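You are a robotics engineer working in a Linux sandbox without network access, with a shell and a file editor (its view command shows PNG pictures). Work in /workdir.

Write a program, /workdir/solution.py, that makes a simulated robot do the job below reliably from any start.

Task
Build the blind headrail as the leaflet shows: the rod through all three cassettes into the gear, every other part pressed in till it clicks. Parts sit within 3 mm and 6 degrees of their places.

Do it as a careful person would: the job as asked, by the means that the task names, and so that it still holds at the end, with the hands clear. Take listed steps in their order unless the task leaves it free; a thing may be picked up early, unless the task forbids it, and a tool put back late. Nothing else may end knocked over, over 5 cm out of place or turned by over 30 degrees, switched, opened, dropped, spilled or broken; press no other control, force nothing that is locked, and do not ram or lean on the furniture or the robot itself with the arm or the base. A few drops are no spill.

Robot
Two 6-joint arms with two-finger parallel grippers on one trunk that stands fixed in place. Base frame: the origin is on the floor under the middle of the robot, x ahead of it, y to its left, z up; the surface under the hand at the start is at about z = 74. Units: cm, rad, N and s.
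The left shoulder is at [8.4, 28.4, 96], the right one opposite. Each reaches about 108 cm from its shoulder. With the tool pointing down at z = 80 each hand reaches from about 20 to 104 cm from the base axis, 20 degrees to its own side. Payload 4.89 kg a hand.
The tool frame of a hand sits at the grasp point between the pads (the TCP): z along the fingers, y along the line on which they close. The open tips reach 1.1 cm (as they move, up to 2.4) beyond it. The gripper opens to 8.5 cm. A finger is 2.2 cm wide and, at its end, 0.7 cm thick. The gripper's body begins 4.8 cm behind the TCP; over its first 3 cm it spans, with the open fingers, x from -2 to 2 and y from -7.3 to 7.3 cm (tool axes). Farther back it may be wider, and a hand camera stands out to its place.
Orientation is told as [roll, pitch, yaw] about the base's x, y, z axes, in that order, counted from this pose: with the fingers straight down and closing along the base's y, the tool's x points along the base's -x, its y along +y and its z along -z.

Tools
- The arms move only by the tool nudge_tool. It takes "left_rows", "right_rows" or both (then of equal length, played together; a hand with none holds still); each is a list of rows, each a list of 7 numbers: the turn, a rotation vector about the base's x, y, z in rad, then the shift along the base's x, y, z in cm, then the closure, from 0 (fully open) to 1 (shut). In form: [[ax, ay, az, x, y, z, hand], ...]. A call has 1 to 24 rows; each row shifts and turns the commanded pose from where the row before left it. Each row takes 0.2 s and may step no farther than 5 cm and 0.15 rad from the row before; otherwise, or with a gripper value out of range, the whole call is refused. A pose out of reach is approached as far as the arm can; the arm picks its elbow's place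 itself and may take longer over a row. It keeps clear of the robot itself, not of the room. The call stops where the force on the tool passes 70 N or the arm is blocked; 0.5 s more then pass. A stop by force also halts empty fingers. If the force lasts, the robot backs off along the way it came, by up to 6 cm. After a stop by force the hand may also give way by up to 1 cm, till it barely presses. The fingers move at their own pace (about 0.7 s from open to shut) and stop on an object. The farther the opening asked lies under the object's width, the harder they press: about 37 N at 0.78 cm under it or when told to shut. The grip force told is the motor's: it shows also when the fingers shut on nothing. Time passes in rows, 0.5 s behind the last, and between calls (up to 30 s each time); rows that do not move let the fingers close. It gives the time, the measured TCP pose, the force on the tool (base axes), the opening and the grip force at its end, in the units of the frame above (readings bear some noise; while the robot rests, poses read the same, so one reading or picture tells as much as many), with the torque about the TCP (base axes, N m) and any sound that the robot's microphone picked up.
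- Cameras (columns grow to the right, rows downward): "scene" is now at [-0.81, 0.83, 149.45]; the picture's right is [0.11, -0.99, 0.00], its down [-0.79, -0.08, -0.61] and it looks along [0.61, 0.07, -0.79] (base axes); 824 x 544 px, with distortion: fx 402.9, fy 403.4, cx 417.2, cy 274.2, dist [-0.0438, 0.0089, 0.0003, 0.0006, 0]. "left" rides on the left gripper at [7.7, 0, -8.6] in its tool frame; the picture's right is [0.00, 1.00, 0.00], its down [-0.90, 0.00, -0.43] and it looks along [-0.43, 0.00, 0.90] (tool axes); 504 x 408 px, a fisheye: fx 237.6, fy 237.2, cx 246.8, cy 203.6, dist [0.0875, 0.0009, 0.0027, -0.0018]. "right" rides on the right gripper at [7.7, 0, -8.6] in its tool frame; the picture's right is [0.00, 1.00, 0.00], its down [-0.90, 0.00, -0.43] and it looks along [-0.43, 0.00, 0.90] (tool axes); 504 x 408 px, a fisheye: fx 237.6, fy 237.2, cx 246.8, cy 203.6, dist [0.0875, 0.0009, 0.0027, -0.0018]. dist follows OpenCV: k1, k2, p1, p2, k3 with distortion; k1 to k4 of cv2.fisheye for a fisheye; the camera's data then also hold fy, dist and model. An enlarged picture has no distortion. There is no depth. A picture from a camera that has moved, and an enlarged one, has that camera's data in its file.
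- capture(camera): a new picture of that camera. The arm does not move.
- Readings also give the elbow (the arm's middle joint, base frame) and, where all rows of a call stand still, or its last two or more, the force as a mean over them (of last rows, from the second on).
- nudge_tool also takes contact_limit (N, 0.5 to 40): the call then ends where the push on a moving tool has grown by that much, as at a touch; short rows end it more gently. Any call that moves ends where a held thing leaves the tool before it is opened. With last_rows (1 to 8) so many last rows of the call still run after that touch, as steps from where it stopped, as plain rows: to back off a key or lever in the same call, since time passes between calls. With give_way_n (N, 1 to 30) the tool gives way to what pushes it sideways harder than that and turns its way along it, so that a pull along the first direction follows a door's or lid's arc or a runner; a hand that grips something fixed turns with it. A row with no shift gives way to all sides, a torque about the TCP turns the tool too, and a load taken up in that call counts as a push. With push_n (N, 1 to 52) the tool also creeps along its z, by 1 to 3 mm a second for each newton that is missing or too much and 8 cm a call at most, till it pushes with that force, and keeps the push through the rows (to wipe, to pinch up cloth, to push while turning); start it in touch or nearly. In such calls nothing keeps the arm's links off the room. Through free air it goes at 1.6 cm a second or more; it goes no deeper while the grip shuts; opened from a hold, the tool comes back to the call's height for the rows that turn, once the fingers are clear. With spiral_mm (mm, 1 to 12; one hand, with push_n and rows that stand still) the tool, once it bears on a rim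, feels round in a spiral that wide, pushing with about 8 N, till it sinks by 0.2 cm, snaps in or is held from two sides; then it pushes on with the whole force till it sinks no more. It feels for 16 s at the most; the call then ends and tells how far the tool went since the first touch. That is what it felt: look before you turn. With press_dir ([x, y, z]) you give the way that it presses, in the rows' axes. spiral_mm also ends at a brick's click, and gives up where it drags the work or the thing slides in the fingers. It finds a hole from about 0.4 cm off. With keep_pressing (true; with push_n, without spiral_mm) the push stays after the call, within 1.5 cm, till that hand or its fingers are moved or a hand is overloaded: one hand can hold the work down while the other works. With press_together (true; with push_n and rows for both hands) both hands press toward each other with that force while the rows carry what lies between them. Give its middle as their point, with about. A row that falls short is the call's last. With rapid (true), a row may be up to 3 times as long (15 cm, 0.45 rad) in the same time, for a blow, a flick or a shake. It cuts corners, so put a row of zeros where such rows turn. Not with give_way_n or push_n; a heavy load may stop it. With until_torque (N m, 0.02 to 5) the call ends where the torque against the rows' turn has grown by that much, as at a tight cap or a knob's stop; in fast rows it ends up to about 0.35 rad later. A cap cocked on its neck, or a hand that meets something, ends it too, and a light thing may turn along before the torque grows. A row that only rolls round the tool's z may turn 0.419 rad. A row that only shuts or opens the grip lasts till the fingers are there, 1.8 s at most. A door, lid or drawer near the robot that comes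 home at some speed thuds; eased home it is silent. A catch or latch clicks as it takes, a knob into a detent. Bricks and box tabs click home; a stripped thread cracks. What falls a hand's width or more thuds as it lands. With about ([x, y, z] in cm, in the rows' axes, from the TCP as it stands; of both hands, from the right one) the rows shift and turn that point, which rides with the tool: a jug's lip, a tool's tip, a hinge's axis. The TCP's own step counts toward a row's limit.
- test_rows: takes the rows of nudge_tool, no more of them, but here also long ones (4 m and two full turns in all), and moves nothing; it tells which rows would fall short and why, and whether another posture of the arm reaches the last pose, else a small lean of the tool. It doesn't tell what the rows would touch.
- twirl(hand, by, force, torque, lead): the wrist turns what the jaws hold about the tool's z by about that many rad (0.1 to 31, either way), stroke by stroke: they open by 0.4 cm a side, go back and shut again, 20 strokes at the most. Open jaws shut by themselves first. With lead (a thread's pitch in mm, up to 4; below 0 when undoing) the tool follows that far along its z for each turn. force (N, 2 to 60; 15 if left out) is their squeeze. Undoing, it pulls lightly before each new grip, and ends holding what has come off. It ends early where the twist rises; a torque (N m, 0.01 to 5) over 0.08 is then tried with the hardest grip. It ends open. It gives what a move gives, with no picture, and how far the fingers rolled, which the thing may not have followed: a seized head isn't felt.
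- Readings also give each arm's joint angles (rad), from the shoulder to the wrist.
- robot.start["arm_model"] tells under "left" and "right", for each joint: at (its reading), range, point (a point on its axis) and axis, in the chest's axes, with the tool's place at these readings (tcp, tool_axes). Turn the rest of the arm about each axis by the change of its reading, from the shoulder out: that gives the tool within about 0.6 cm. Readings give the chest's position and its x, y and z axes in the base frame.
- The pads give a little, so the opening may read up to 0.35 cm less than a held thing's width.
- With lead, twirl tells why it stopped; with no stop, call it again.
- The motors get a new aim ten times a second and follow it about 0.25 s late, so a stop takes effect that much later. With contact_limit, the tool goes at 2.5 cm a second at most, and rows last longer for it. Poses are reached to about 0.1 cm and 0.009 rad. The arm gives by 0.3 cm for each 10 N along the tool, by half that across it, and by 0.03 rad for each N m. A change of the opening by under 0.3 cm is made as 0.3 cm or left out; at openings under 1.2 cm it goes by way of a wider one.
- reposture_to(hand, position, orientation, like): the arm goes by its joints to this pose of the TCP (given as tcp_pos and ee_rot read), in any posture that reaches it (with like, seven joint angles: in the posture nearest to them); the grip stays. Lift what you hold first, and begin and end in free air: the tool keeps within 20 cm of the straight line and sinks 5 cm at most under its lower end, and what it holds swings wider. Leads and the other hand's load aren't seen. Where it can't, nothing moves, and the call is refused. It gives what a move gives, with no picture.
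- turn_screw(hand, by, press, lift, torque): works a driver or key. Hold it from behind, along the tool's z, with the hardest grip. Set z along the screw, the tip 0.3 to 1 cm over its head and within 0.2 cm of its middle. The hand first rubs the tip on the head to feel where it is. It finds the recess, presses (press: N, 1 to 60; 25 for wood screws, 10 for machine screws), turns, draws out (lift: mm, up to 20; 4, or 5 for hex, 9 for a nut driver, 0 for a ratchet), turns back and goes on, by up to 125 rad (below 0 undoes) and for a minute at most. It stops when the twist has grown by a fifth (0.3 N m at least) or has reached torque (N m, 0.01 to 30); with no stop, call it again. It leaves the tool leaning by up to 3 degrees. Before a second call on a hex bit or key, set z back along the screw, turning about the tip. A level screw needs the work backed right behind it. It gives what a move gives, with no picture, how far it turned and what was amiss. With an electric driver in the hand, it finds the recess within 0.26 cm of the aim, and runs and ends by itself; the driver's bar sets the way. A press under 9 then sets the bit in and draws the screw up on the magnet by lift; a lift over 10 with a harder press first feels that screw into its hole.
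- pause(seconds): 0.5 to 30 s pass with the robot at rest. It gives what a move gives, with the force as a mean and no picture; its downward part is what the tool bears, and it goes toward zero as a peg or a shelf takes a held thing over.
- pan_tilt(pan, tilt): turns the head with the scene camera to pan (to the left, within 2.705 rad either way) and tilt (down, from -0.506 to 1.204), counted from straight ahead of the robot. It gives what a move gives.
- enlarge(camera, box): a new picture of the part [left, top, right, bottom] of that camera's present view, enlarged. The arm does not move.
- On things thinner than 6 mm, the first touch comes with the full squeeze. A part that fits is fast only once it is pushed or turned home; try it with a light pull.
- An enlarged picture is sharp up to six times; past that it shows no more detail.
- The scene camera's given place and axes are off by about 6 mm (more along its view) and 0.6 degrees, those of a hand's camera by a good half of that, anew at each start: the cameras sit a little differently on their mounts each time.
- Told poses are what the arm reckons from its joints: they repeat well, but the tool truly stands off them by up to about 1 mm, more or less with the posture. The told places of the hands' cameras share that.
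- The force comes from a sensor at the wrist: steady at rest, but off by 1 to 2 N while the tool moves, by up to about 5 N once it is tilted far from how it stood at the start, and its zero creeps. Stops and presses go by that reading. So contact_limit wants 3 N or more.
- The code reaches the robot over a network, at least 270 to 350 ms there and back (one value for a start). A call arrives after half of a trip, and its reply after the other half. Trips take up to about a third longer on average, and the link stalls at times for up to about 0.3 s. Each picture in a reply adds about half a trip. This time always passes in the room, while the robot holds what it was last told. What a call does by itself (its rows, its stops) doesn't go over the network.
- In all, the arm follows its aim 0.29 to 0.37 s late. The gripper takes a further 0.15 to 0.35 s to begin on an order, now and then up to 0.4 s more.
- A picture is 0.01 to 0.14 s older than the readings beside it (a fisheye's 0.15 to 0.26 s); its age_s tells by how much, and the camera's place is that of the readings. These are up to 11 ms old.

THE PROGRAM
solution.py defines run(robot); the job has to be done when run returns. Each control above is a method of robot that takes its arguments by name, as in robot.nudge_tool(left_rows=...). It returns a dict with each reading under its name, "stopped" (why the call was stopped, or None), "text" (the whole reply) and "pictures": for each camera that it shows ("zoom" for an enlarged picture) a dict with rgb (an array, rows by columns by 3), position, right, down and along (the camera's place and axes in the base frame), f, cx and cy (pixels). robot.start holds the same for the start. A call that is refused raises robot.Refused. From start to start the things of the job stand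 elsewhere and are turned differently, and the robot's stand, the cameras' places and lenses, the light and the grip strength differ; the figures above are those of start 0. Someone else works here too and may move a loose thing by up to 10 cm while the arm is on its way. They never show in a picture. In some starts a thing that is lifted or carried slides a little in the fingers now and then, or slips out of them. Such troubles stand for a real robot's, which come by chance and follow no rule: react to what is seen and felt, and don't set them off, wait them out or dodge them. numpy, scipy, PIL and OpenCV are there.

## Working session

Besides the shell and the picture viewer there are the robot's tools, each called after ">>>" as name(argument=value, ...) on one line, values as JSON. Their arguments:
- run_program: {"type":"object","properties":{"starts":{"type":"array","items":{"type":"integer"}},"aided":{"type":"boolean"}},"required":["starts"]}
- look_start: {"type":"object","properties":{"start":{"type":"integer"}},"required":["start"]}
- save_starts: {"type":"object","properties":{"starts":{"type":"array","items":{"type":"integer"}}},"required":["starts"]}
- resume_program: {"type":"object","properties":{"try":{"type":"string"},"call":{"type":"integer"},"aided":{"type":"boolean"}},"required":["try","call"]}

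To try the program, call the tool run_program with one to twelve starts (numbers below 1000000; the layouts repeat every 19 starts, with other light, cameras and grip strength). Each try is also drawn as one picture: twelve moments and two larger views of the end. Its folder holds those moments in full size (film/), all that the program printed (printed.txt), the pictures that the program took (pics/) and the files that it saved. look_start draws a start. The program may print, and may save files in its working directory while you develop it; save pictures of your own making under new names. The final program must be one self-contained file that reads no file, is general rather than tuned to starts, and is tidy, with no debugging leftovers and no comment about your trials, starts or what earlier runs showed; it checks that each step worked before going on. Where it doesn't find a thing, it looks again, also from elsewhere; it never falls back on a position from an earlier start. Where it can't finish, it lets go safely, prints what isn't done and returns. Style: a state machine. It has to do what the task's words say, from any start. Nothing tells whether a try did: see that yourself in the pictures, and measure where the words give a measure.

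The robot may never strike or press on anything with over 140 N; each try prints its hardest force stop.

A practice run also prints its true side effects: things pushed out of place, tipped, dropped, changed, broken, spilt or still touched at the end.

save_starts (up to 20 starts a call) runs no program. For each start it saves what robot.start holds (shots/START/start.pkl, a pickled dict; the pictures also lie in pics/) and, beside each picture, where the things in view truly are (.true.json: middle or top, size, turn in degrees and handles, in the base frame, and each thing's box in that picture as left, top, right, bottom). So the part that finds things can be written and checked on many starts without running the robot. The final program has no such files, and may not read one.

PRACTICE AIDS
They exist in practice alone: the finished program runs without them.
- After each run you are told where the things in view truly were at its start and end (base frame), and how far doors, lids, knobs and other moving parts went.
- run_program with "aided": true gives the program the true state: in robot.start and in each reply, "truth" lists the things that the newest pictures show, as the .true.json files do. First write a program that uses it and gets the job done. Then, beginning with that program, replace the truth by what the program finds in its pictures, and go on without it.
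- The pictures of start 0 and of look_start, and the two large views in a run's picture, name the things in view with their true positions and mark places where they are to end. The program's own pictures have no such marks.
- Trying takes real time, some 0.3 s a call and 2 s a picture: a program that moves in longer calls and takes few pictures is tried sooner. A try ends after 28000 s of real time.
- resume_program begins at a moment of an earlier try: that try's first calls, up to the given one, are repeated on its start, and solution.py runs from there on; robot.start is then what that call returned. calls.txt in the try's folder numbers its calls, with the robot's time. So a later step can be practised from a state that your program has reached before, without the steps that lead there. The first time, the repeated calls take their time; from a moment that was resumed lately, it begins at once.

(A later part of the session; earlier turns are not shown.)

```bash
cd /workdir && cat src/g_find.py
```

```text
# ----------------------------------------------------------------------------------------------
# Finding things in pictures.
# ----------------------------------------------------------------------------------------------

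LEVEL = np.array([1.0, 1.0, 0.03, 0.002, 0.002, 0.1])
LOOSE = np.array([1.0, 1.0, 0.6, 0.15, 0.15, 0.2])
ON_BOARD = np.array([0.5, 0.5, 0.08, 0.002, 0.002, 0.03])
IN_HAND = np.array([0.4, 0.1, 0.4, 0.005, 0.12, 0.005])
UNMOVED = np.array([0.04, 0.04, 0.04, 0.005, 0.008, 0.005])
UNTURNED = np.array([0.2, 0.1, 0.2, 0.005, 0.008, 0.005])


@dataclass(eq=False)
class Part:
    """A loose part. score: how well it was seen; sure: a hand's camera has told how it lies."""
    kind: Kind
    pose: np.ndarray
    score: float
    sure: bool = False

    @property
    def place(self):
        return self.pose[:3, 3]

    @property
    def up(self):
        """Its own axis that points upward."""
        return nearest_axis(self.pose[2, :3])


def outline(view, T, box, grow=0):
    """A mask of where a box shows in the view."""
    mask = np.zeros(view.rgb.shape[:2], np.uint8)
    hull = cv2.convexHull(np.clip(view.project(apply(T, corners(box))), -1e4, 1e4).astype(np.int32))
    cv2.fillConvexPoly(mask, hull, 1)
    if grow:
        cv2.polylines(mask, [hull], True, 1, int(2 * grow))
    return mask > 0


def find_board(view):
    centre = (56, 0, TABLE_HEIGHT + BOARD_THICKNESS)
    seeds = [pose(rot(Z, yaw), centre) for yaw in np.arange(-114, -65, 1.5)]
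    score, T = search(view, BOARD, seeds, grid(np.zeros(3), (22, 24), 0.8), 0.8)[0]
    T = refine([view], BOARD, T, [1, 1, 0.01, 1e-4, 1e-4, 0.03], (0.6, 0.4, 0.3))
    return T if score > 0.55 else None


def find_channel(view, rail, near, turn):
    """The rough pose of the channel, turned by up to so many degrees from near."""
    seeds = [turned(near, Z, yaw) for yaw in np.arange(-turn, turn + 1, 1.5)]
    score, T = search(view, rail, seeds, grid(np.zeros(3), (15, 25), 0.4), 0.4)[0]
    return refine([view], rail, T, LEVEL, (0.4, 0.3)) if score > 0.45 else None


def find_leaflet(view, board):
    behind = board @ pose(rot(Z, 90), (0, 28, -BOARD_THICKNESS))
    seeds = [turned(behind, Z, yaw) for yaw in np.arange(-40, 41, 2)]
    T = search(view, LEAFLET, seeds, grid(np.zeros(3), (16, 30), 0.7), 0.7)[0][1]
    return refine([view], LEAFLET, T, [1, 1, 0.2, 0.005, 0.1, 0.05], (1.0, 0.6, 0.4))


def shows_dots(view, T):
    """Whether both dark dots show on a clip at this pose, or else its top is turned away."""
    if angle(view.eye - T[:3, 3], T[:3, 2]) > 72:
        return True
    ring = np.array([rot(Z, a) @ (0.5 * X) for a in range(0, 360, 45)])
    spots = np.array([np.vstack([np.zeros(3), ring]) + (0, y, 0.83) for y in (-0.8, 0.8)])
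    brightness = sample(view.smooth, view.project(apply(T, spots))).mean(2)
    return (brightness[:, 0] < 0.92 * np.percentile(brightness[:, 1:], 20, axis=1)).all()


def looks_like(view, kind, T):
    """Whether the view has the kind's colours where a part at this pose would be."""
    inside = outline(view, T, (-0.8 * kind.half, 0.8 * kind.half))
    if inside.sum() < 20:
        return False
    if kind.colour in ("blue", "red"):
        return (view.colours[kind.colour][inside] > 0.2).mean() > 0.45
    if max((view.colours[c][inside] > 0.45).mean() for c in ("blue", "red")) > 0.3:
        return False
    if kind.colour == "grey":
        return shows_dots(view, T)
    around = outline(view, T, kind.box, 1.5 * view.scale(T[:3, 3])) & ~outline(view, T, kind.box)
    brightness = view.smooth.mean(2)
    return np.percentile(brightness[inside], 35) < 0.8 * np.percentile(brightness[around], 60)


def rim_gap(board, place):
    """How far a place is outside the board (inside: below 0), and the way outward."""
    local = apply(inv(board), place)[:2]
    axis = (np.abs(local) - BOARD_HALF).argmax()
    return abs(local[axis]) - BOARD_HALF[axis], board[:3, axis] * np.sign(local[axis])


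def ground(board, place):
    return board[2, 3] - BOARD_THICKNESS * (rim_gap(board, place)[0] > 0)


def resting_poses(kind, ups, place, board):
    """The ways in which a part may lie at a place: flat, or leaning over the board's rim."""
    gap, outward = rim_gap(board, place)
    slopes, level = [np.eye(3)], ground(board, place)
    if abs(gap) < 3.5:
        slopes += [rot(np.cross(Z, outward), lean) for lean in (12, 23)]
        level = board[2, 3] - BOARD_THICKNESS / 2
    poses = []
    for up in ups:
        R = standing_on(up)
        full = 180 if kind is PLUG or (kind.two_way and abs(up @ Z) > 0.9) else 360
        poses += [pose(slope @ rot(Z, yaw) @ R, [*place[:2], level + kind.drop(R)])
                  for slope in slopes for yaw in range(0, full, 12)]
    return poses


def tumbled_poses(kind, place, board):
    """The ways in which a part may lean on something or lie on it, with one of its axes level."""
    half_turn = 180 if kind.two_way else 360
    poses = []
    for level, tilts, yaws in ((X, 360, half_turn), (Y, 360, half_turn), (Z, half_turn, 360)):
        for tilt in range(0, tilts, 15):
            R = rot(X, tilt) @ aligning(level, X)
            poses += [pose(rot(Z, yaw) @ R, [*place[:2], ground(board, place) + kind.drop(R) + height])
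                      for yaw in range(0, yaws, 12) for height in (0.2, 1.7, 3.2, 4.5)]
    return poses


def distinct(poses, count, degrees):
    """The first so many poses that differ in their turn or height."""
    kept = []
    for T in poses:
        if all(turn_between(T, other) > degrees or abs(T - other)[2, 3] > 2.5 for other in kept):
            kept.append(T)
            if len(kept) == count:
                break
    return kept


def find_near(view, kind, seeds, spread, reach=2.25, count=6, possible=lambda T: True):
    """The poses of a part that best fit the view within reach of the seeds, the best first."""
    found = search(view, kind.shape, seeds, grid(np.zeros(3), reach, 0.25), 0.25)
    likely = (T for score, T in found[:count ** 2 + 4] if score > 0.42 and possible(T))
    poses = [refine([view], kind.shape, T, spread, (0.35, 0.25, 0.15, 0.1)) for T in distinct(likely, count, 11)]
    poses = [T for T in poses if looks_like(view, kind, T)]
    if kind in (GEAR, CASSETTE):
        poses += [T @ pose(rot(X, 180)) for T in poses]
    return sorted(poses, key=lambda T: -merit([view], kind.shape, T))


def find_again(view, shape, T, reach, turn, spread):
    """The pose of a thing that should lie within reach (cm) and turn (degrees) of T."""
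    seeds = [turned(T, Z, yaw) for yaw in np.linspace(-turn, turn, 7)]
    best = search(view, shape, seeds, grid(np.zeros(3), reach, reach / 10), reach / 10)[0][1]
    return max((refine([view], shape, start, spread) for start in (T, best)),
               key=lambda found: merit([view], shape, found))


def settle(view, kind, T, board):
    """The pose made level, if the part seems to lie flat on the table or the board."""
    up = max((T[:3, :3] @ axis for axis in (*kind.ups, *np.eye(3), *-np.eye(3))), key=lambda up: up[2])
    R = aligning(up, Z) @ T[:3, :3]
    height = ground(board, T[:3, 3]) + kind.drop(R)
    if angle(up, Z) > 4 or abs(T[2, 3] - height) > 0.35:
        return T
    level = pose(R, view.on_plane(view.project(T[:3, 3]), height))
    return refine([view], kind.shape, level, LEVEL, (0.15, 0.1, 0.07))


def plug_merit(view, T):
    """The plug has few edges, so how well it covers what is red counts too."""
    red, mask = view.colours["red"] > 0.15, outline(view, T, PLUG.box)
    covered = (red & mask).sum() / max((red | mask).sum(), 1)
    return 60 * support([view], PLUG.shape, T) + 100 * covered + 100 * min(covered, 0.85)


def find_held(view, shape, T):
    """The pose of a held part, which may have slid and turned between the pads."""
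    x, y, z = view.tool[:3, :3].T
    seeds = [turned(T, y, swing) for swing in range(-48, 49, 4)]
    slides = grid(np.zeros(3), 1.8, 0.15)[:, :2] @ (x, z)
    guesses = [(shifted(T, aside * y), spread, likely) for aside in (0, -0.15, 0.15)
               for spread, likely in ((UNMOVED, 1.0), (UNTURNED, 0.7), (IN_HAND, 0.3))]
    slid = search(view, shape, seeds, np.vstack([slides + aside * y for aside in (0, -0.15, 0.15)]), 0.15)
    guesses += [(start, IN_HAND, 0.0) for start in distinct((start for _, start in slid), 5, 3)]
    bonus, found = 6 + 0.05 * len(view.edges(shape, T)[0]), []
    for start, spread, likely in guesses:
        fit = refine([view], shape, start, spread, (0.3, 0.2, 0.12, 0.07)[spread is UNMOVED:], view.tool)
        score = plug_merit(view, fit) if shape is PLUG.shape else merit([view], shape, fit)
        found.append((score + likely * bonus, fit))
    return max(found, key=lambda item: item[0])[1]


def find_rail(view, rail, T):
    """The pose of the channel in a close view; None if it isn't near T."""
    rail = rail.joined(RIBS, np.zeros(3))
    marks = rail.crosswise()
    found = find_again(view, rail, T, 1.0, 2.4, ON_BOARD)
    along = found[:3, 0]
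    found = shifted(found, along * (along @ (T - found)[:3, 3]))
    shift = max(np.arange(-1.2, 1.21, 0.06), key=lambda d: merit([view], marks, shifted(found, d * along)) - 8 * abs(d))
    T = refine([view], rail, shifted(found, shift * along), ON_BOARD, (0.15, 0.1, 0.06))
    return T if support([view], rail, T) > 0.45 and support([view], marks, T) > 0.25 else None


def floor_darkness(views, channel, end):
    """How much darker the channel's floor is at one end (-1 or 1) than farther in."""
    ratios = []
    for view in views:
        levels = []
        for x in (16.9, 14.9):
            points = grid((end * x, 0, FLOOR_TOP), (0.6, 1.0), 0.1)
            free = ~hidden_by(apply(inv(channel), view.eye), points, CHANNEL.boxes)
            points = apply(channel, points[free])
            points = points[view.shows(points)]
            if len(points) > 40:
                levels.append(np.median(sample(view.smooth, view.project(points))) + 5)
        if len(levels) == 2:
            ratios.append(np.log(levels[1] / levels[0]))
    return float(np.median(ratios)) if ratios else 0.0


def label_evidence(views, T):
    """Above 0 if the views show lettering on top of a gear at this pose, below 0 if it is bare."""
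    xs, ys = np.meshgrid(np.linspace(-1.25, -0.85, 5), np.linspace(-1.15, 1.15, 60), indexing="ij")
    points = apply(T, np.dstack([xs, ys, np.full_like(xs, 2.29)]))
    total = 0.0
    for view in views:
        if angle(view.eye - points[2, 30], T[:3, 2]) < 68 and view.shows(points[2]).all():
            rows = sample(view.smooth, view.project(points)).mean(2)
            ripple = np.std(rows - cv2.blur(rows, (15, 1))) / (rows.mean() + 10)
            total += np.clip(400 * (ripple - 0.07), -25, 25)
    return total


def chamfer_evidence(views, T):
    """Above 0 if the plug's lower end at this pose is the one that shows cut corners."""
    x, y, z = PLUG.half - 0.02
    cut = apply(T, [(along, side * (y - c), end * (z - PLUG_CHAMFER + c)) for along in (-x, x)
                    for side in (-1, 1) for end in (-1, 1) for c in (0, PLUG_CHAMFER)])
    redness = {-1: [], 1: []}
    for view, end, side in itertools.product(views, redness, (-1, 1)):
        hull = cv2.convexHull(view.project(cut).astype(np.float32))
        edge = np.array([(along, side * (y - 0.02), end * (z - 0.02)) for along in np.linspace(-x, x, 12)])
        edge = edge[view.shows(apply(T, edge))]
        uv, inner = view.project(apply(T, edge)), view.project(apply(T, 0.9 * edge))
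        for at, inside in zip(uv, inner):
            beyond = -cv2.pointPolygonTest(hull, tuple(map(float, at)), True) / view.scale(T[:3, 3])
            red, full = sample(view.colours["red"], np.array([at, inside]))
            if beyond > 0.025 and full > 0.1:
                redness[end].append(np.clip(red / full, 0, 1))
    count = min(map(len, redness.values()))
    return 100 * float(np.mean(redness[1]) - np.mean(redness[-1])) * min(count / 3, 1) if count else 0.0


def way_up(views, kind, T):
    """The pose or its upside-down double, whichever the views show, and how sure that is."""
    if kind is CLIP:
        return T, np.inf
    flipped = T @ pose(rot(X, 180))
    if kind is PLUG:
        lead = chamfer_evidence(views, T)
    else:
        lead = merit(views, kind.shape, T) - merit(views, kind.shape, flipped)
    if kind is GEAR:
        lead += label_evidence(views, T) - label_evidence(views, flipped)
    return (T if lead >= 0 else flipped), abs(lead)


def peaks(image, blur, apart, floor):
    """Pixels, some way apart, that cover all places where the blurred picture is above floor."""
    image = cv2.GaussianBlur(image.astype(np.float32), (0, 0), blur)
    found = []
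    while image.max() > floor:
        found.append(np.array(cv2.minMaxLoc(image)[3]))
        cv2.circle(image, tuple(map(int, found[-1])), int(apart), 0, -1)
    return found


def hints(view, height, masked):
    """Where a view suggests a part: (colour, place) each. masked: (pose, box) of known things."""
    scale = view.scale(view.on_plane(view.centre, height))
    free = np.ones(view.rgb.shape[:2], bool)
    for T, box in masked:
        free &= ~outline(view, T, box, 0.25 * scale)
    found = []
    for colour in ("blue", "red"):
        mask = view.colours[colour] > 0.25
        found += [(colour, uv) for uv in peaks(mask & free, scale, 3 * scale, 0.5)]
        mask = cv2.erode((view.colours[colour] > 0.45).astype(np.uint8), np.ones((5, 5)))
        free &= cv2.dilate(mask, np.ones((13, 13))) == 0
    brightness = np.log(view.smooth.mean(2) + 8)
    filled = cv2.morphologyEx(brightness, cv2.MORPH_CLOSE, np.ones((int(7.5 * scale),) * 2))
    dark = np.minimum(filled - brightness, 0.6) * free
    found += [("dark", uv) for uv in peaks(dark, 1.2 * scale, 4 * scale, 0.2)]
    maps = np.maximum(view.edge_maps(2) - 0.35, 0)[:, :-1, :-1]
    maps = [cv2.GaussianBlur(m * cv2.resize(free.astype(np.float32), m.shape[::-1]), (0, 0), 0.6 * scale)
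            for m in maps]
    crossing = np.sort(maps, axis=0)[:-3].sum(0)
    found += [("grey", 2 * uv) for uv in peaks(crossing, 0.2 * scale, 1.3 * scale, 0.035)]
    return [(colour, view.on_plane(uv, height)) for colour, uv in found]


def changes(earlier, views, board, gone, known):
    """Where views differ from earlier pictures, the clearest first. gone, known: (pose, box) of things."""
    height, found = board[2, 3] + 2.0, []
    for old, view in zip(earlier, views):
        scale = view.scale(view.on_plane(view.centre, height))
        change = np.sqrt(view.smooth + 4) - np.sqrt(smoothed(old) + 4)
        change = np.abs(change - np.median(change[::4, ::4], axis=(0, 1))).max(2) > 0.55
        change = cv2.morphologyEx(change.astype(np.float32), cv2.MORPH_OPEN, np.ones((3, 3)))
        for things, weight in ((gone, 0.04), (known, 0.0)):
            for T, box in things:
                change[outline(view, T, box, 0.6 * scale)] *= weight
        strength = cv2.GaussianBlur(change, (0, 0), scale)
        found += [(strength[v, u], view.on_plane((u, v), height)) for u, v in peaks(change, scale, 4 * scale, 0.015)]
    places = []
    for _, place in sorted(found, key=lambda item: -item[0]):
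        if on_table(board, place) and all(np.linalg.norm(place - other) > 3.5 for other in places):
            places.append(place)
    return places


def best_view(views, place):
    """The view that has the place farthest from its border."""
    def inside(view):
        uv = view.project(place)
        return np.minimum(uv, view.size - uv).min() / view.scale(place)

    return max(views, key=inside)


def still_there(views, part):
    view, shape = best_view(views, part.place), part.kind.shape
    T = refine([view], shape, part.pose, [0.3, 0.3, 0.1, 0.03, 0.03, 0.05], (0.35, 0.25, 0.15))
    return (distance(T, part.pose) < 0.6 and support([view], shape, T) > 0.5
            and looks_like(view, part.kind, T))


def find_parts(views, board, masked, kinds, any_side=False):
    """All loose parts of these kinds that the views show, the clearest first."""
    found, tried = [], []
    for view in views:
        for (colour, place), kind in itertools.product(hints(view, board[2, 3] + 1, masked), kinds):
            if (colour != kind.colour or not on_table(board, place)
                    or any(k is kind and np.linalg.norm(place - p) < 1.0 for k, p in tried)):
                continue
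            tried.append((kind, place))
            best = best_view(views, place)
            seeds = resting_poses(kind, kind.ups if any_side or kind is not CLIP else kind.ups[:1], place, board)
            poses = find_near(best, kind, seeds, LOOSE if abs(rim_gap(board, place)[0]) < 3.5 else LEVEL)
            found += [Part(kind, T, support([best], kind.shape, T)) for T in poses[:1]]
    parts = []
    for part in sorted(found, key=lambda p: -p.score):
        if part.score > 0.5 and not any(overlap(part, other) for other in parts):
            parts.append(part)
    return parts


def on_table(board, place):
    x, y, _ = apply(inv(board), place)
    return abs(x) < 63 and -21 < y < 50


def overlap(a, b):
    return min(box_distance(p.place, q.pose, q.kind.box) - 0.8 * p.kind.half.min()
               for p, q in ((a, b), (b, a))) < 0


def find_rod(views, board):
    """The pose of the rod, from the brass that the views show; None if there is too little."""
    height = board[2, 3] + ROD_ON_RESTS
    points = []
    for view in views:
        rows, columns = np.nonzero(view.colours["brass"][::2, ::2] > 0.3)
        points.append(view.on_plane(2.0 * np.column_stack([columns, rows]), height)[:, :2])
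    points = np.unique(np.round(np.vstack(points) / 0.25), axis=0) * 0.25
    if len(points) < 40:
        return None
    best = None
    for yaw in np.arange(-90, 90, 1.0):
        along, across = (points @ rot(Z, yaw)[:2, :2]).T
        counts, bounds = np.histogram(across, np.arange(across.min(), across.max() + 1, 0.3))
        counts = np.convolve(counts, [1, 1, 1], "same")
        if best is None or counts.max() > best[0]:
            middle = bounds[counts.argmax()] + 0.15
            best = counts.max(), yaw, middle, np.sort(along[np.abs(across - middle) < 0.6])
    _, yaw, middle, along = best
    covered = np.searchsorted(along, along + 2 * ROD_HALF_LENGTH + 0.5) - np.arange(len(along))
    along = along[covered.argmax():][:covered.max()]
    if along[-1] - along[0] < 20:
        return None
    T = pose(rot(Z, yaw), rot(Z, yaw) @ [(along[0] + along[-1]) / 2, middle, height])
    return refine(views, ROD, T, [1, 0.3, 0.03, 0.002, 0.002, 0.02], (0.5, 0.3, 0.2), T)


def place_rod(views, board):
    """The pose of the loose rod from two close views, which also tell how high its ends lie."""
    T = find_rod(views[:1], board)
    if T is None:
        return None
    ends = apply(T, np.outer((-1, 1), ROD_HALF_LENGTH * X))
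    rays = (views[0].eye - ends) / (views[0].eye - ends)[:, 2:]

    def brass(line):
        points = np.linspace(*line, 80)
        points = points[views[1].shows(points)]
        return np.clip(sample(views[1].colours["brass"], views[1].project(points)), 0, 0.5).sum() if len(points) else 0

    a, b = max((ends + rays * np.c_[[u, v]] for u, v in itertools.product(np.arange(-2.2, 6, 0.2), repeat=2)), key=brass)
    T = pose(aligning(unit((b - a) * (1, 1, 0)), b - a) @ rot(Z, heading(b - a)), (a + b) / 2)
    for view, reach in zip(views, (7.0, 1.0)):
        T = refine(views, ROD, slide_rod(view, T, reach), [0.2, 0.3, 0.3, 0.002, 0.02, 0.02], (0.3, 0.2, 0.12), T)
    heights = apply(inv(board) @ T, np.outer((-1, 1), ROD_HALF_LENGTH * X))[:, 2]
    for level in (ROD_ON_RESTS, ROD_HALF_WIDTH):
        if np.abs(heights - level).max() < 0.45:
            T = pose(rot(Z, heading(T[:3, 0])), [*T[:2, 3], board[2, 3] + level])
    return T if support(views, ROD, T) > 0.25 else None


def slide_rod(view, T, reach):
    """The rod's pose moved along its axis to where the view shows its brass and its edges."""
    step = 0.05
    spare = round(reach / step)
    xs = (np.arange(-spare, round(2 * ROD_HALF_LENGTH / step) + spare) + 0.5) * step - ROD_HALF_LENGTH
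    points = apply(T, np.outer(xs, X))
    side = unit(np.cross(T[:3, 0], view.eye - T[:3, 3]))
    uv = view.project(points + np.linspace(-0.55, 0.55, 23)[:, None, None] * side)
    brass = np.sort(sample(view.colours["brass"], uv[5:-5]), axis=0)[-3]
    brightness = np.log(sample(view.smooth, uv).mean(2) + 8)
    glare = brightness[9:-9].max(0) - np.maximum(brightness[0], brightness[-1])
    votes = view.shows(points) * np.clip(np.maximum(brass - 0.2, glare - 0.5), -0.1, 0.1)
    sums = np.convolve(votes, np.ones(len(xs) - 2 * spare), "valid")
    shifts = np.arange(-spare, spare + 1)
    return shifted(T, shifts[(sums - 0.01 * np.abs(shifts)).argmax()] * step * T[:3, 0])


def find_held_rod(own, scene, T):
    """The pose of the held rod, which may have slid and swung between the pads; None if it is gone."""
    x, y, z = own.tool[:3, :3].T
    grip = own.tool[:3, 3] + 2.0 * z
    seeds = [pose(None, grip) @ pose(rot(y, swing)) @ pose(None, -grip) @ T for swing in np.arange(-15, 15.1, 0.5)]
    start = search(scene, ROD, seeds, np.outer(np.arange(-1.0, 1.01, 0.1), z), 0.1)[0][1]
    poses = [refine([own, scene], ROD, slide_rod(scene, first, 5.0), [0.2, 0.08, 0.2, 0.002, 0.02, 0.003],
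                    (0.25, 0.15, 0.1), own.tool) for first in (T, start)]
    best = max(poses, key=lambda found: merit([scene], ROD, found))
    if support([scene], ROD, best) < 0.3:
        return None
    ends = apply(inv(T) @ best, np.outer((-1, 1), ROD_HALF_LENGTH * X))
    if np.abs(ends[:, 2]).max() > 0.45:
        return best
    unturned = T @ pose(None, ends.mean(0) * X)
    return refine([own], ROD, unturned, [0.01, 0.04, 0.005, 0.001, 0.001, 0.002], (0.2, 0.1), own.tool)
```

```bash
cd /workdir && cat src/h_bench.py src/z_run.py build.sh exp/drops.py tr.py; ls /tmp/*.py 2>/dev/null; ls runs/024_start108 runs/024_start103
```

```text
# ----------------------------------------------------------------------------------------------
# What is known of the bench, and the ways to pick a part up and to put it down.
# ----------------------------------------------------------------------------------------------

APPROACH, LIFT, USUAL_GAP, TIGHT_GAP = 6.0, 6.5, 0.15, -0.08
CHANNEL_BOXES = [((-CHANNEL_HALF_LENGTH, y0, 0), (CHANNEL_HALF_LENGTH, y1, top))
                 for y0, y1, top in ((-1.8, -1.46, 3.4), (-1.5, 1.5, 0.4), (1.46, 1.8, 3.4))]
OVER_CHANNEL = [((-19, -3.9, 2.6), (19, 3.9, 10)), ((-18, -1.2, 0), (18, 1.2, 3))]
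ROD_BOX = ROD.solid[0]
ROD_RUN_UP = ((CHANNEL_HALF_LENGTH, -3.0, -1.0), (53.0, 3.0, 6.0))
WALLS = [((-90, -60, -75), (-70, 100, 120)), ((-90, 61, -75), (90, 80, 120))]


class Bench:
    """Where the board, the leaflet, the channel, the loose rod and the loose parts are.

    unclear are places where a missing part may lie."""

    def __init__(self):
        self.board = self.leaflet = self.channel = self.rod = None
        self.loose, self.unclear = [], []
        self.rail, self.rail_boxes = CHANNEL, list(CHANNEL_BOXES)

    def mount(self, shape, box, offset):
        self.rail = self.rail.joined(shape, offset)
        self.rail_boxes.append(np.add(box, offset))

    def level(self, T):
        """A pose laid flat on the board."""
        return pose(rot(Z, heading(T[:3, 0])), [*T[:2, 3], self.board[2, 3]])

    def sheet(self, depth):
        """The pose and the box of the leaflet."""
        width, height = LEAFLET_SIZE
        return (self.leaflet @ pose(rot(Y, LEAFLET_LEAN)),
                ((-0.3, -width / 2, 0), (depth, width / 2, height)))

    def blinds(self):
        return [(self.channel, self.rail_boxes), (self.sheet(0.3)[0], [self.sheet(0.3)[1]])]

    def movables(self):
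        """(pose, box) of the loose parts and the loose rod."""
        return [(p.pose, p.kind.box) for p in self.loose] + [(self.rod, ROD_BOX)] * (self.rod is not None)

    def known(self):
        """(pose, box) of all that is known to be on the table."""
        return (self.movables() + [(T, box) for T, boxes in self.blinds() for box in boxes]
                + [(self.board, box) for box in ROD_RESTS])

    def could_rest(self, part, T):
        """Whether the part at this pose would neither float nor be inside something else."""
        points = placed(T, np.vstack([spheres_in(box, 0.8, 0.0) for box in part.kind.shape.solid]))
        others = [Obstacle(*thing) for thing in self.known() if thing[0] is not part.pose]
        return -0.65 < clearance(points, others + self.table()) < 0.8

    def things(self, without=None):
        """The obstacles on the table and round it."""
        found = [Obstacle(self.board, box, 0.25) for box in ROD_RESTS + WALLS]
        found.append(Obstacle(*self.sheet(9.0), 0.8))
        if without is not CHANNEL:
            found += [Obstacle(self.channel, box, 0.1) for box in self.rail_boxes]
        if self.rod is not None and without is not ROD:
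            found.append(Obstacle(self.rod, ROD_BOX, 0.25))
        return found + [Obstacle(p.pose, p.kind.box, 0.1 if p.sure else 0.3)
                        for p in self.loose if p is not without]

    def table(self):
        x, y = BOARD_HALF + 0.3
        return [Obstacle(self.board, ((-66, -21, -75), (66, 61, -BOARD_THICKNESS))),
                Obstacle(self.board, ((-x, -y, -3), (x, y, 0)))]

    def obstacles(self, without=None):
        if self.board is None:
            return [Obstacle(pose(), ((25, -100, 0), (130, 100, TABLE_HEIGHT + 8)))]
        return self.things(without) + self.table() + [Obstacle(pose(None, p), cube(4.5)) for p in self.unclear]

    def free_spots(self, near, without, arms):
        """Level places with room for a part, within the reach of these arms, the handiest first."""
        spots = apply(self.board, grid((0, 12, 1), (56, 20), 2.0))
        spots = spots[np.all([arm.linkage.covers(spots) for arm in arms], axis=0)]
        things = self.things(without) + [Obstacle(self.channel, ROD_RUN_UP)]
        room = np.min([box_distance(spots, o.pose, o.box) - o.margin for o in things], axis=0)
        good = (room > 4.5) & np.array([abs(rim_gap(self.board, s)[0]) > 3.9 for s in spots])
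        cost = (np.linalg.norm(spots - near, axis=1) - 6 * np.minimum(room, 8)
                + 0.7 * np.linalg.norm(spots - self.channel[:3, 3], axis=1))
        chosen = []
        for spot in spots[good][cost[good].argsort()]:
            if len(chosen) < 14 and all(np.linalg.norm(spot - other) > 5 for other in chosen):
                chosen.append(spot)
        return chosen


@dataclass(eq=False)
class Grasp:
    """A way to hold a part. tool: the tool's pose in the part's frame."""
    tool: np.ndarray
    width: float
    opening: float


def grasp_at(tips, approach, closing, width, gap):
    R = np.column_stack([np.cross(closing, approach), closing, approach])
    return Grasp(pose(R, tips - approach * tip_reach(width)), width, width + 2 * gap)


def mounting_grasps(kind):
    """From above, by the sides, with the tips above the channel's walls."""
    return [grasp_at(kind.grip_shift * X + (kind.half[2] - share * kind.grip_depth) * Z,
                     -Z, side * Y, kind.grip_width, gap)
            for gap in (0.9, 0.5, 0.3) for share in (1.0, 0.75)
            for side in ((-1, 1) if kind.two_way else (-1,))]


@functools.lru_cache(maxsize=None)
def firm_points(kind, axis):
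    """Points of a part's middle plane at which pads that close along an axis would bear on both sides."""
    closing = np.eye(3)[axis]
    half = (kind.half - 0.04) * (1 - closing)
    points = spheres_in((-half, half), 0.1, 0)[:, :3]
    for side in (-1, 1):
        gaps = [box_distance(points + side * (kind.half[axis] - inward) * closing, pose(), box)
                for box in kind.shape.solid for inward in (0.1, 0.35)]
        points = points[np.min(gaps, axis=0) < 0.03]
    return points


def bite(kind, closing, approach, tips):
    """How far the fingertips reach past the firm points between the pads, and the area of those."""
    points = firm_points(kind, int(np.abs(closing).argmax())) - tips
    depths = -points[np.abs(points @ np.cross(closing, approach)) < PAD_HALF_WIDTH - 0.25] @ approach
    return depths.max(initial=0), 0.01 * (depths > 0).sum()


def moving_grasps(kind, up, to):
    """Grasps on a part whose axis up points upward, that can put it down with the axis to upward."""
    if up @ to > 0.5:
        closings = [np.roll(up, k) for k in (1, 2)]
        ways = [(c, np.cross(c, up), lean) for lean in (0, 20, -20, 38, -38) for c in closings]
        ends = [(0, 0)] + [(end, beyond) for beyond in (-0.4, 0.2, 0.8) for end in (-1, 1)]
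    else:
        ways = [(np.cross(up, to), to, lean) for lean in (38, 45, 52, 31, 59)]
        ends = [(0, 0)]
    firm, slight = [], []
    cases = itertools.product(ends, (0.9, 0.5, 0.3), (0.6, 0.3, 0.0, -0.3, -0.6, -1.0, -1.35, -1.8), ways)
    for (end, beyond), gap, depth, (closing, toward, lean) in cases:
        approach = -(np.cos(np.radians(lean)) * up + np.sin(np.radians(lean)) * toward)
        tips = depth * approach + end * (abs(kind.half @ toward) + beyond) * toward
        reach, area = bite(kind, closing, approach, tips)
        lowest = tips @ to - PAD_HALF_WIDTH * abs(np.cross(closing, approach) @ to)
        if reach > 0.66 and lowest > USUAL_GAP - abs(kind.half @ to):
            grasps = firm if area > 1.2 and depth >= -1.0 else slight
            for side in sorted((-1, 1), key=lambda side: -side * np.cross(closing, approach) @ toward):
                grasps.append(grasp_at(tips, approach, side * closing, 2 * abs(kind.half @ closing), gap))
    return firm + slight


def backed_off(T, way=APPROACH):
    return shifted(T, -way * T[:3, 2])


def has_room(arm, T, grasp, obstacles, gap=USUAL_GAP):
    """Whether the hand can come to T and leave it, open along its fingers and shut straight up."""
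    checks = [(T, grasp.width, gap), (T, grasp.opening, gap), (backed_off(T), grasp.opening, 0.8)]
    checks += [(backed_off(T, way), grasp.opening, gap) for way in (1.5, 3.5)]
    checks += [(shifted(T, up * Z), grasp.width, gap) for up in (1.5, 3.5, LIFT)]
    return all(arm.room(at, obstacles, opening) >= least for at, opening, least in checks)


def direct_steps(part):
    """(axis to stand on top, grasps) for what brings a part nearer to its seat; None: mount it."""
    if part.up @ Z > 0.5:
        return [(None, mounting_grasps(part.kind))]
    tops = [Z] if part.up @ Z > -0.5 else [X, -X] * (part.kind in (CLIP, PLUG)) + [Y, -Y] * (part.kind is not CLIP)
    return [(to, moving_grasps(part.kind, part.up, to)) for to in tops]


def placings(bench, arm, fitters, part, grasp, to):
    """Poses in which the arm can put a part down so that one of fitters can go on with it."""
    obstacles, R = bench.obstacles(part), standing_on(to)
    taker = arm if arm in fitters else fitters[0]
    for spot in bench.free_spots(part.place, part, (arm, taker)):
        height = ground(bench.board, spot) + part.kind.drop(R)
        poses = [pose(rot(Z, yaw) @ R, [*spot[:2], height]) for yaw in range(0, 360, 30)]
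        for T in sorted(poses, key=lambda T: turn_between(T @ grasp.tool, DOWN)
                        + turn_between(T @ grasp.tool, part.pose @ grasp.tool)):
            if has_room(arm, T @ grasp.tool, grasp, obstacles) and any(
                    has_room(taker, T @ g.tool, g, obstacles)
                    for _, grasps in direct_steps(Part(part.kind, T, 1.0))
                    for g in grasps[:len(grasps) // 3]):
                yield T


def picks(bench, arms, fitters, part, aside):
    """(arm, grasp, axis to stand on top) for each way to go on with a part, the best first.

    fitters: the arms that reach the part's seat. aside: the part is only to be put out of the way."""
    obstacles = bench.obstacles(part)
    steps = [] if aside else direct_steps(part)
    steps.append((part.up, moving_grasps(part.kind, part.up, part.up)))
    for gap, (to, grasps) in itertools.product((USUAL_GAP, TIGHT_GAP), steps):
        roomy = ((arm, grasp) for grasp, arm in itertools.product(grasps, fitters if to is None else arms)
                 if has_room(arm, part.pose @ grasp.tool, grasp, obstacles, gap))
        useful = ((arm, grasp, to) for arm, grasp in itertools.islice(roomy, 16)
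                  if to is None or next(placings(bench, arm, fitters, part, grasp, to), None) is not None)
        yield from itertools.islice(useful, 6)


def run(robot):
    Job(robot).run()
#!/bin/bash
# build.sh            : final file
# build.sh dev [RESUME-expr] [STOP-expr] : dev build with logger, traces and checkpoints
cd /workdir
if [ "$1" = dev ]; then { cat src/[a-y]_*.py exp/logger.py exp/full.py; [ -n "$4" ] && cat $4; echo "$5"; echo "RESUME=${2:-None}"; echo "STOP=${3:-None}"; } > solution.py
elif [ -n "$1" ]; then cat src/[a-y]_*.py exp/logger.py $1 > solution.py; else cat src/[a-z]_*.py > solution.py; fi
python3 -m py_compile solution.py

def PATCH(R):
    """dev only: lets things fall on the channel on purpose"""
    rng=np.random.default_rng(int(abs(np.sum(R.start['pictures']['scene']['position']))*1000)+SEED);done=set()
    import sys
    mh,mr,pr=Job.measure_hold,Job.measure_rod,Job.pick_rod
    def drop(job,T):
        arm=job.arm
        for up in np.arange(0,5,.5):
            if arm.room(shifted(T,up*Z),job.obstacles(arm))>.3: break
        if not arm.travel(shifted(T,up*Z),job.obstacles(arm)): return
        arm.set_opening(arm.opening+1.3);raise Trouble('TEST DROP')
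    def hold(job):
        if sys._getframe(1).f_code.co_name=='insert' and len(job.steps) not in done:
            done.add(len(job.steps))
            if rng.random()<P_DROP:
                T=job.arm.aim@job.hold;C=job.bench.channel
                T=shifted(turned(turned(T,Z,rng.uniform(-50,50)*(rng.random()<.6)),C[:3,1],rng.uniform(-25,25)),C[:3,:3]@[rng.uniform(-5,5),rng.uniform(-2.2,2.2),rng.uniform(-2,0)])
                drop(job,T@inv(job.hold))
        return mh(job)
    phase=rng.integers(4);count=[0]
    def rod(job,*a):
        count[0]+=1
        if 'rod' not in done and count[0]==phase and phase in (1,2):
            done.add('rod');drop(job,turned(shifted(job.arm.aim,[rng.uniform(-2,2)*(phase==1),0,0]),Z,rng.uniform(-10,10)*(phase==1)))
        return mr(job,*a)
    def pick(job):
        r=pr(job)
        if 'rod' not in done and phase in (0,3):
            done.add('rod');s=rng.uniform(0,.9) if phase else rng.uniform(0,.15)
            drop(job,turned(shifted(job.taken_at,6.5*Z+s*(job.arm.aim-job.taken_at)[:3,3]*(1,1,0)),Z,rng.uniform(-15,15)))
        return r
    Job.measure_hold,Job.measure_rod,Job.pick_rod=hold,rod,pick
# dev: load traces.  tr(run) -> list of (n,name,args,result,truth) with views rebuilt
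exec(open('/workdir/dev.py').read())
import pickle as _pk
class Logged: pass
exec(open('/workdir/exp/thaw.py').read())
def picfile(run,n):
    d='/workdir/runs/%s'%run
    if run not in _PICS:
        ns=[int(l.split(']')[0][4:]) for l in open(d+'/out.txt') if l.startswith('   [') and '] enlarge' in l]
        fs=sorted(glob.glob(d+'/pics/*zoom.png'),key=lambda f:int(os.path.basename(f).split('_')[0]))
        _PICS[run]=dict(zip(ns[::-1],fs[::-1]))
    return _PICS[run][n]
_PICS={}
def loader(run):
    def load(o):
        _,n,told,P,f,c,bl,tool=o
        pic=dict(rgb=cv2.imread(picfile(run,n))[...,::-1].copy(),right=told[:3,0],down=told[:3,1],along=told[:3,2],position=told[:3,3],f=f,cx=c[0]+.5,cy=c[1]+.5)
        v=View(pic,np.eye(4),bl);v.pose=P;v.tool=tool;v.n=n;return v
    return load
def raw(run,name='trace.pkl'):
    f=open('/workdir/runs/%s/%s'%(run,name),'rb')
    while True:
        try: yield _pk.load(f)
        except (EOFError,_pk.UnpicklingError): return
def tr(run,name=None,n=None):
    for k,nm,a,r,t in raw(run):
        if (name is None or nm==name) and (n is None or k==n):
            yield k,nm,_thaw(a,{},None,loader(run)),_thaw(r,{},None,loader(run)),t
def ck(run,n,state=None):
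    for k,s,j in raw(run,'ck.pkl'):
        if k==n and state in (None,s): return _thaw(j,{},None,loader(run))
def bright(rgb,g=0.7): return ((np.asarray(rgb,np.float32)/255)**g*255).astype(np.uint8)
def zoomed(v,s,poses,size=600,half=3.,g=.55):
    uv=v.project(poses[0][:3,3]).astype(int);h=int(half*v.scale(poses[0][:3,3]));z=size/(2*h)
    im=cv2.resize(cv2.getRectSubPix(bright(v.rgb,g),(2*h,2*h),tuple(map(float,uv))),(size,size),interpolation=cv2.INTER_CUBIC)
    for T,c in zip(poses,((0,255,0),(255,255,0),(0,255,255))):
        for u in v.edges(s,T)[1]: cv2.circle(im,tuple(int(16*c) for c in ((u-uv)*z+size/2-.5)),18,c,-1,cv2.LINE_AA,4)
    return im
def kind_of(s): return min(KINDS,key=lambda k:abs(np.subtract(k.shape.solid[0],s.solid[0])).sum())
/tmp/e.py
/tmp/e1.py
/tmp/e2.py
/tmp/e3.py
/tmp/e4.py
/tmp/e5.py
/tmp/e6.py
/tmp/e7.py
/tmp/e8.py
/tmp/e9.py
/tmp/g.py
/tmp/h_old.py
/tmp/t1.py
/tmp/t10.py
/tmp/t11.py
/tmp/t12.py
/tmp/t13.py
/tmp/t14.py
/tmp/t15.py
/tmp/t16.py
/tmp/t17.py
/tmp/t18.py
/tmp/t19.py
/tmp/t2.py
/tmp/t20.py
/tmp/t21.py
/tmp/t22.py
/tmp/t3.py
/tmp/t4.py
/tmp/t5.py
/tmp/t6.py
/tmp/t7.py
/tmp/t8.py
/tmp/t9.py
/tmp/v1.py
runs/024_start103:
calls.txt
film.png
out.txt
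printed.txt
solution.py
trace.pkl

runs/024_start108:
calls.txt
ck.pkl
film.png
out.txt
printed.txt
solution.py
trace.pkl
```

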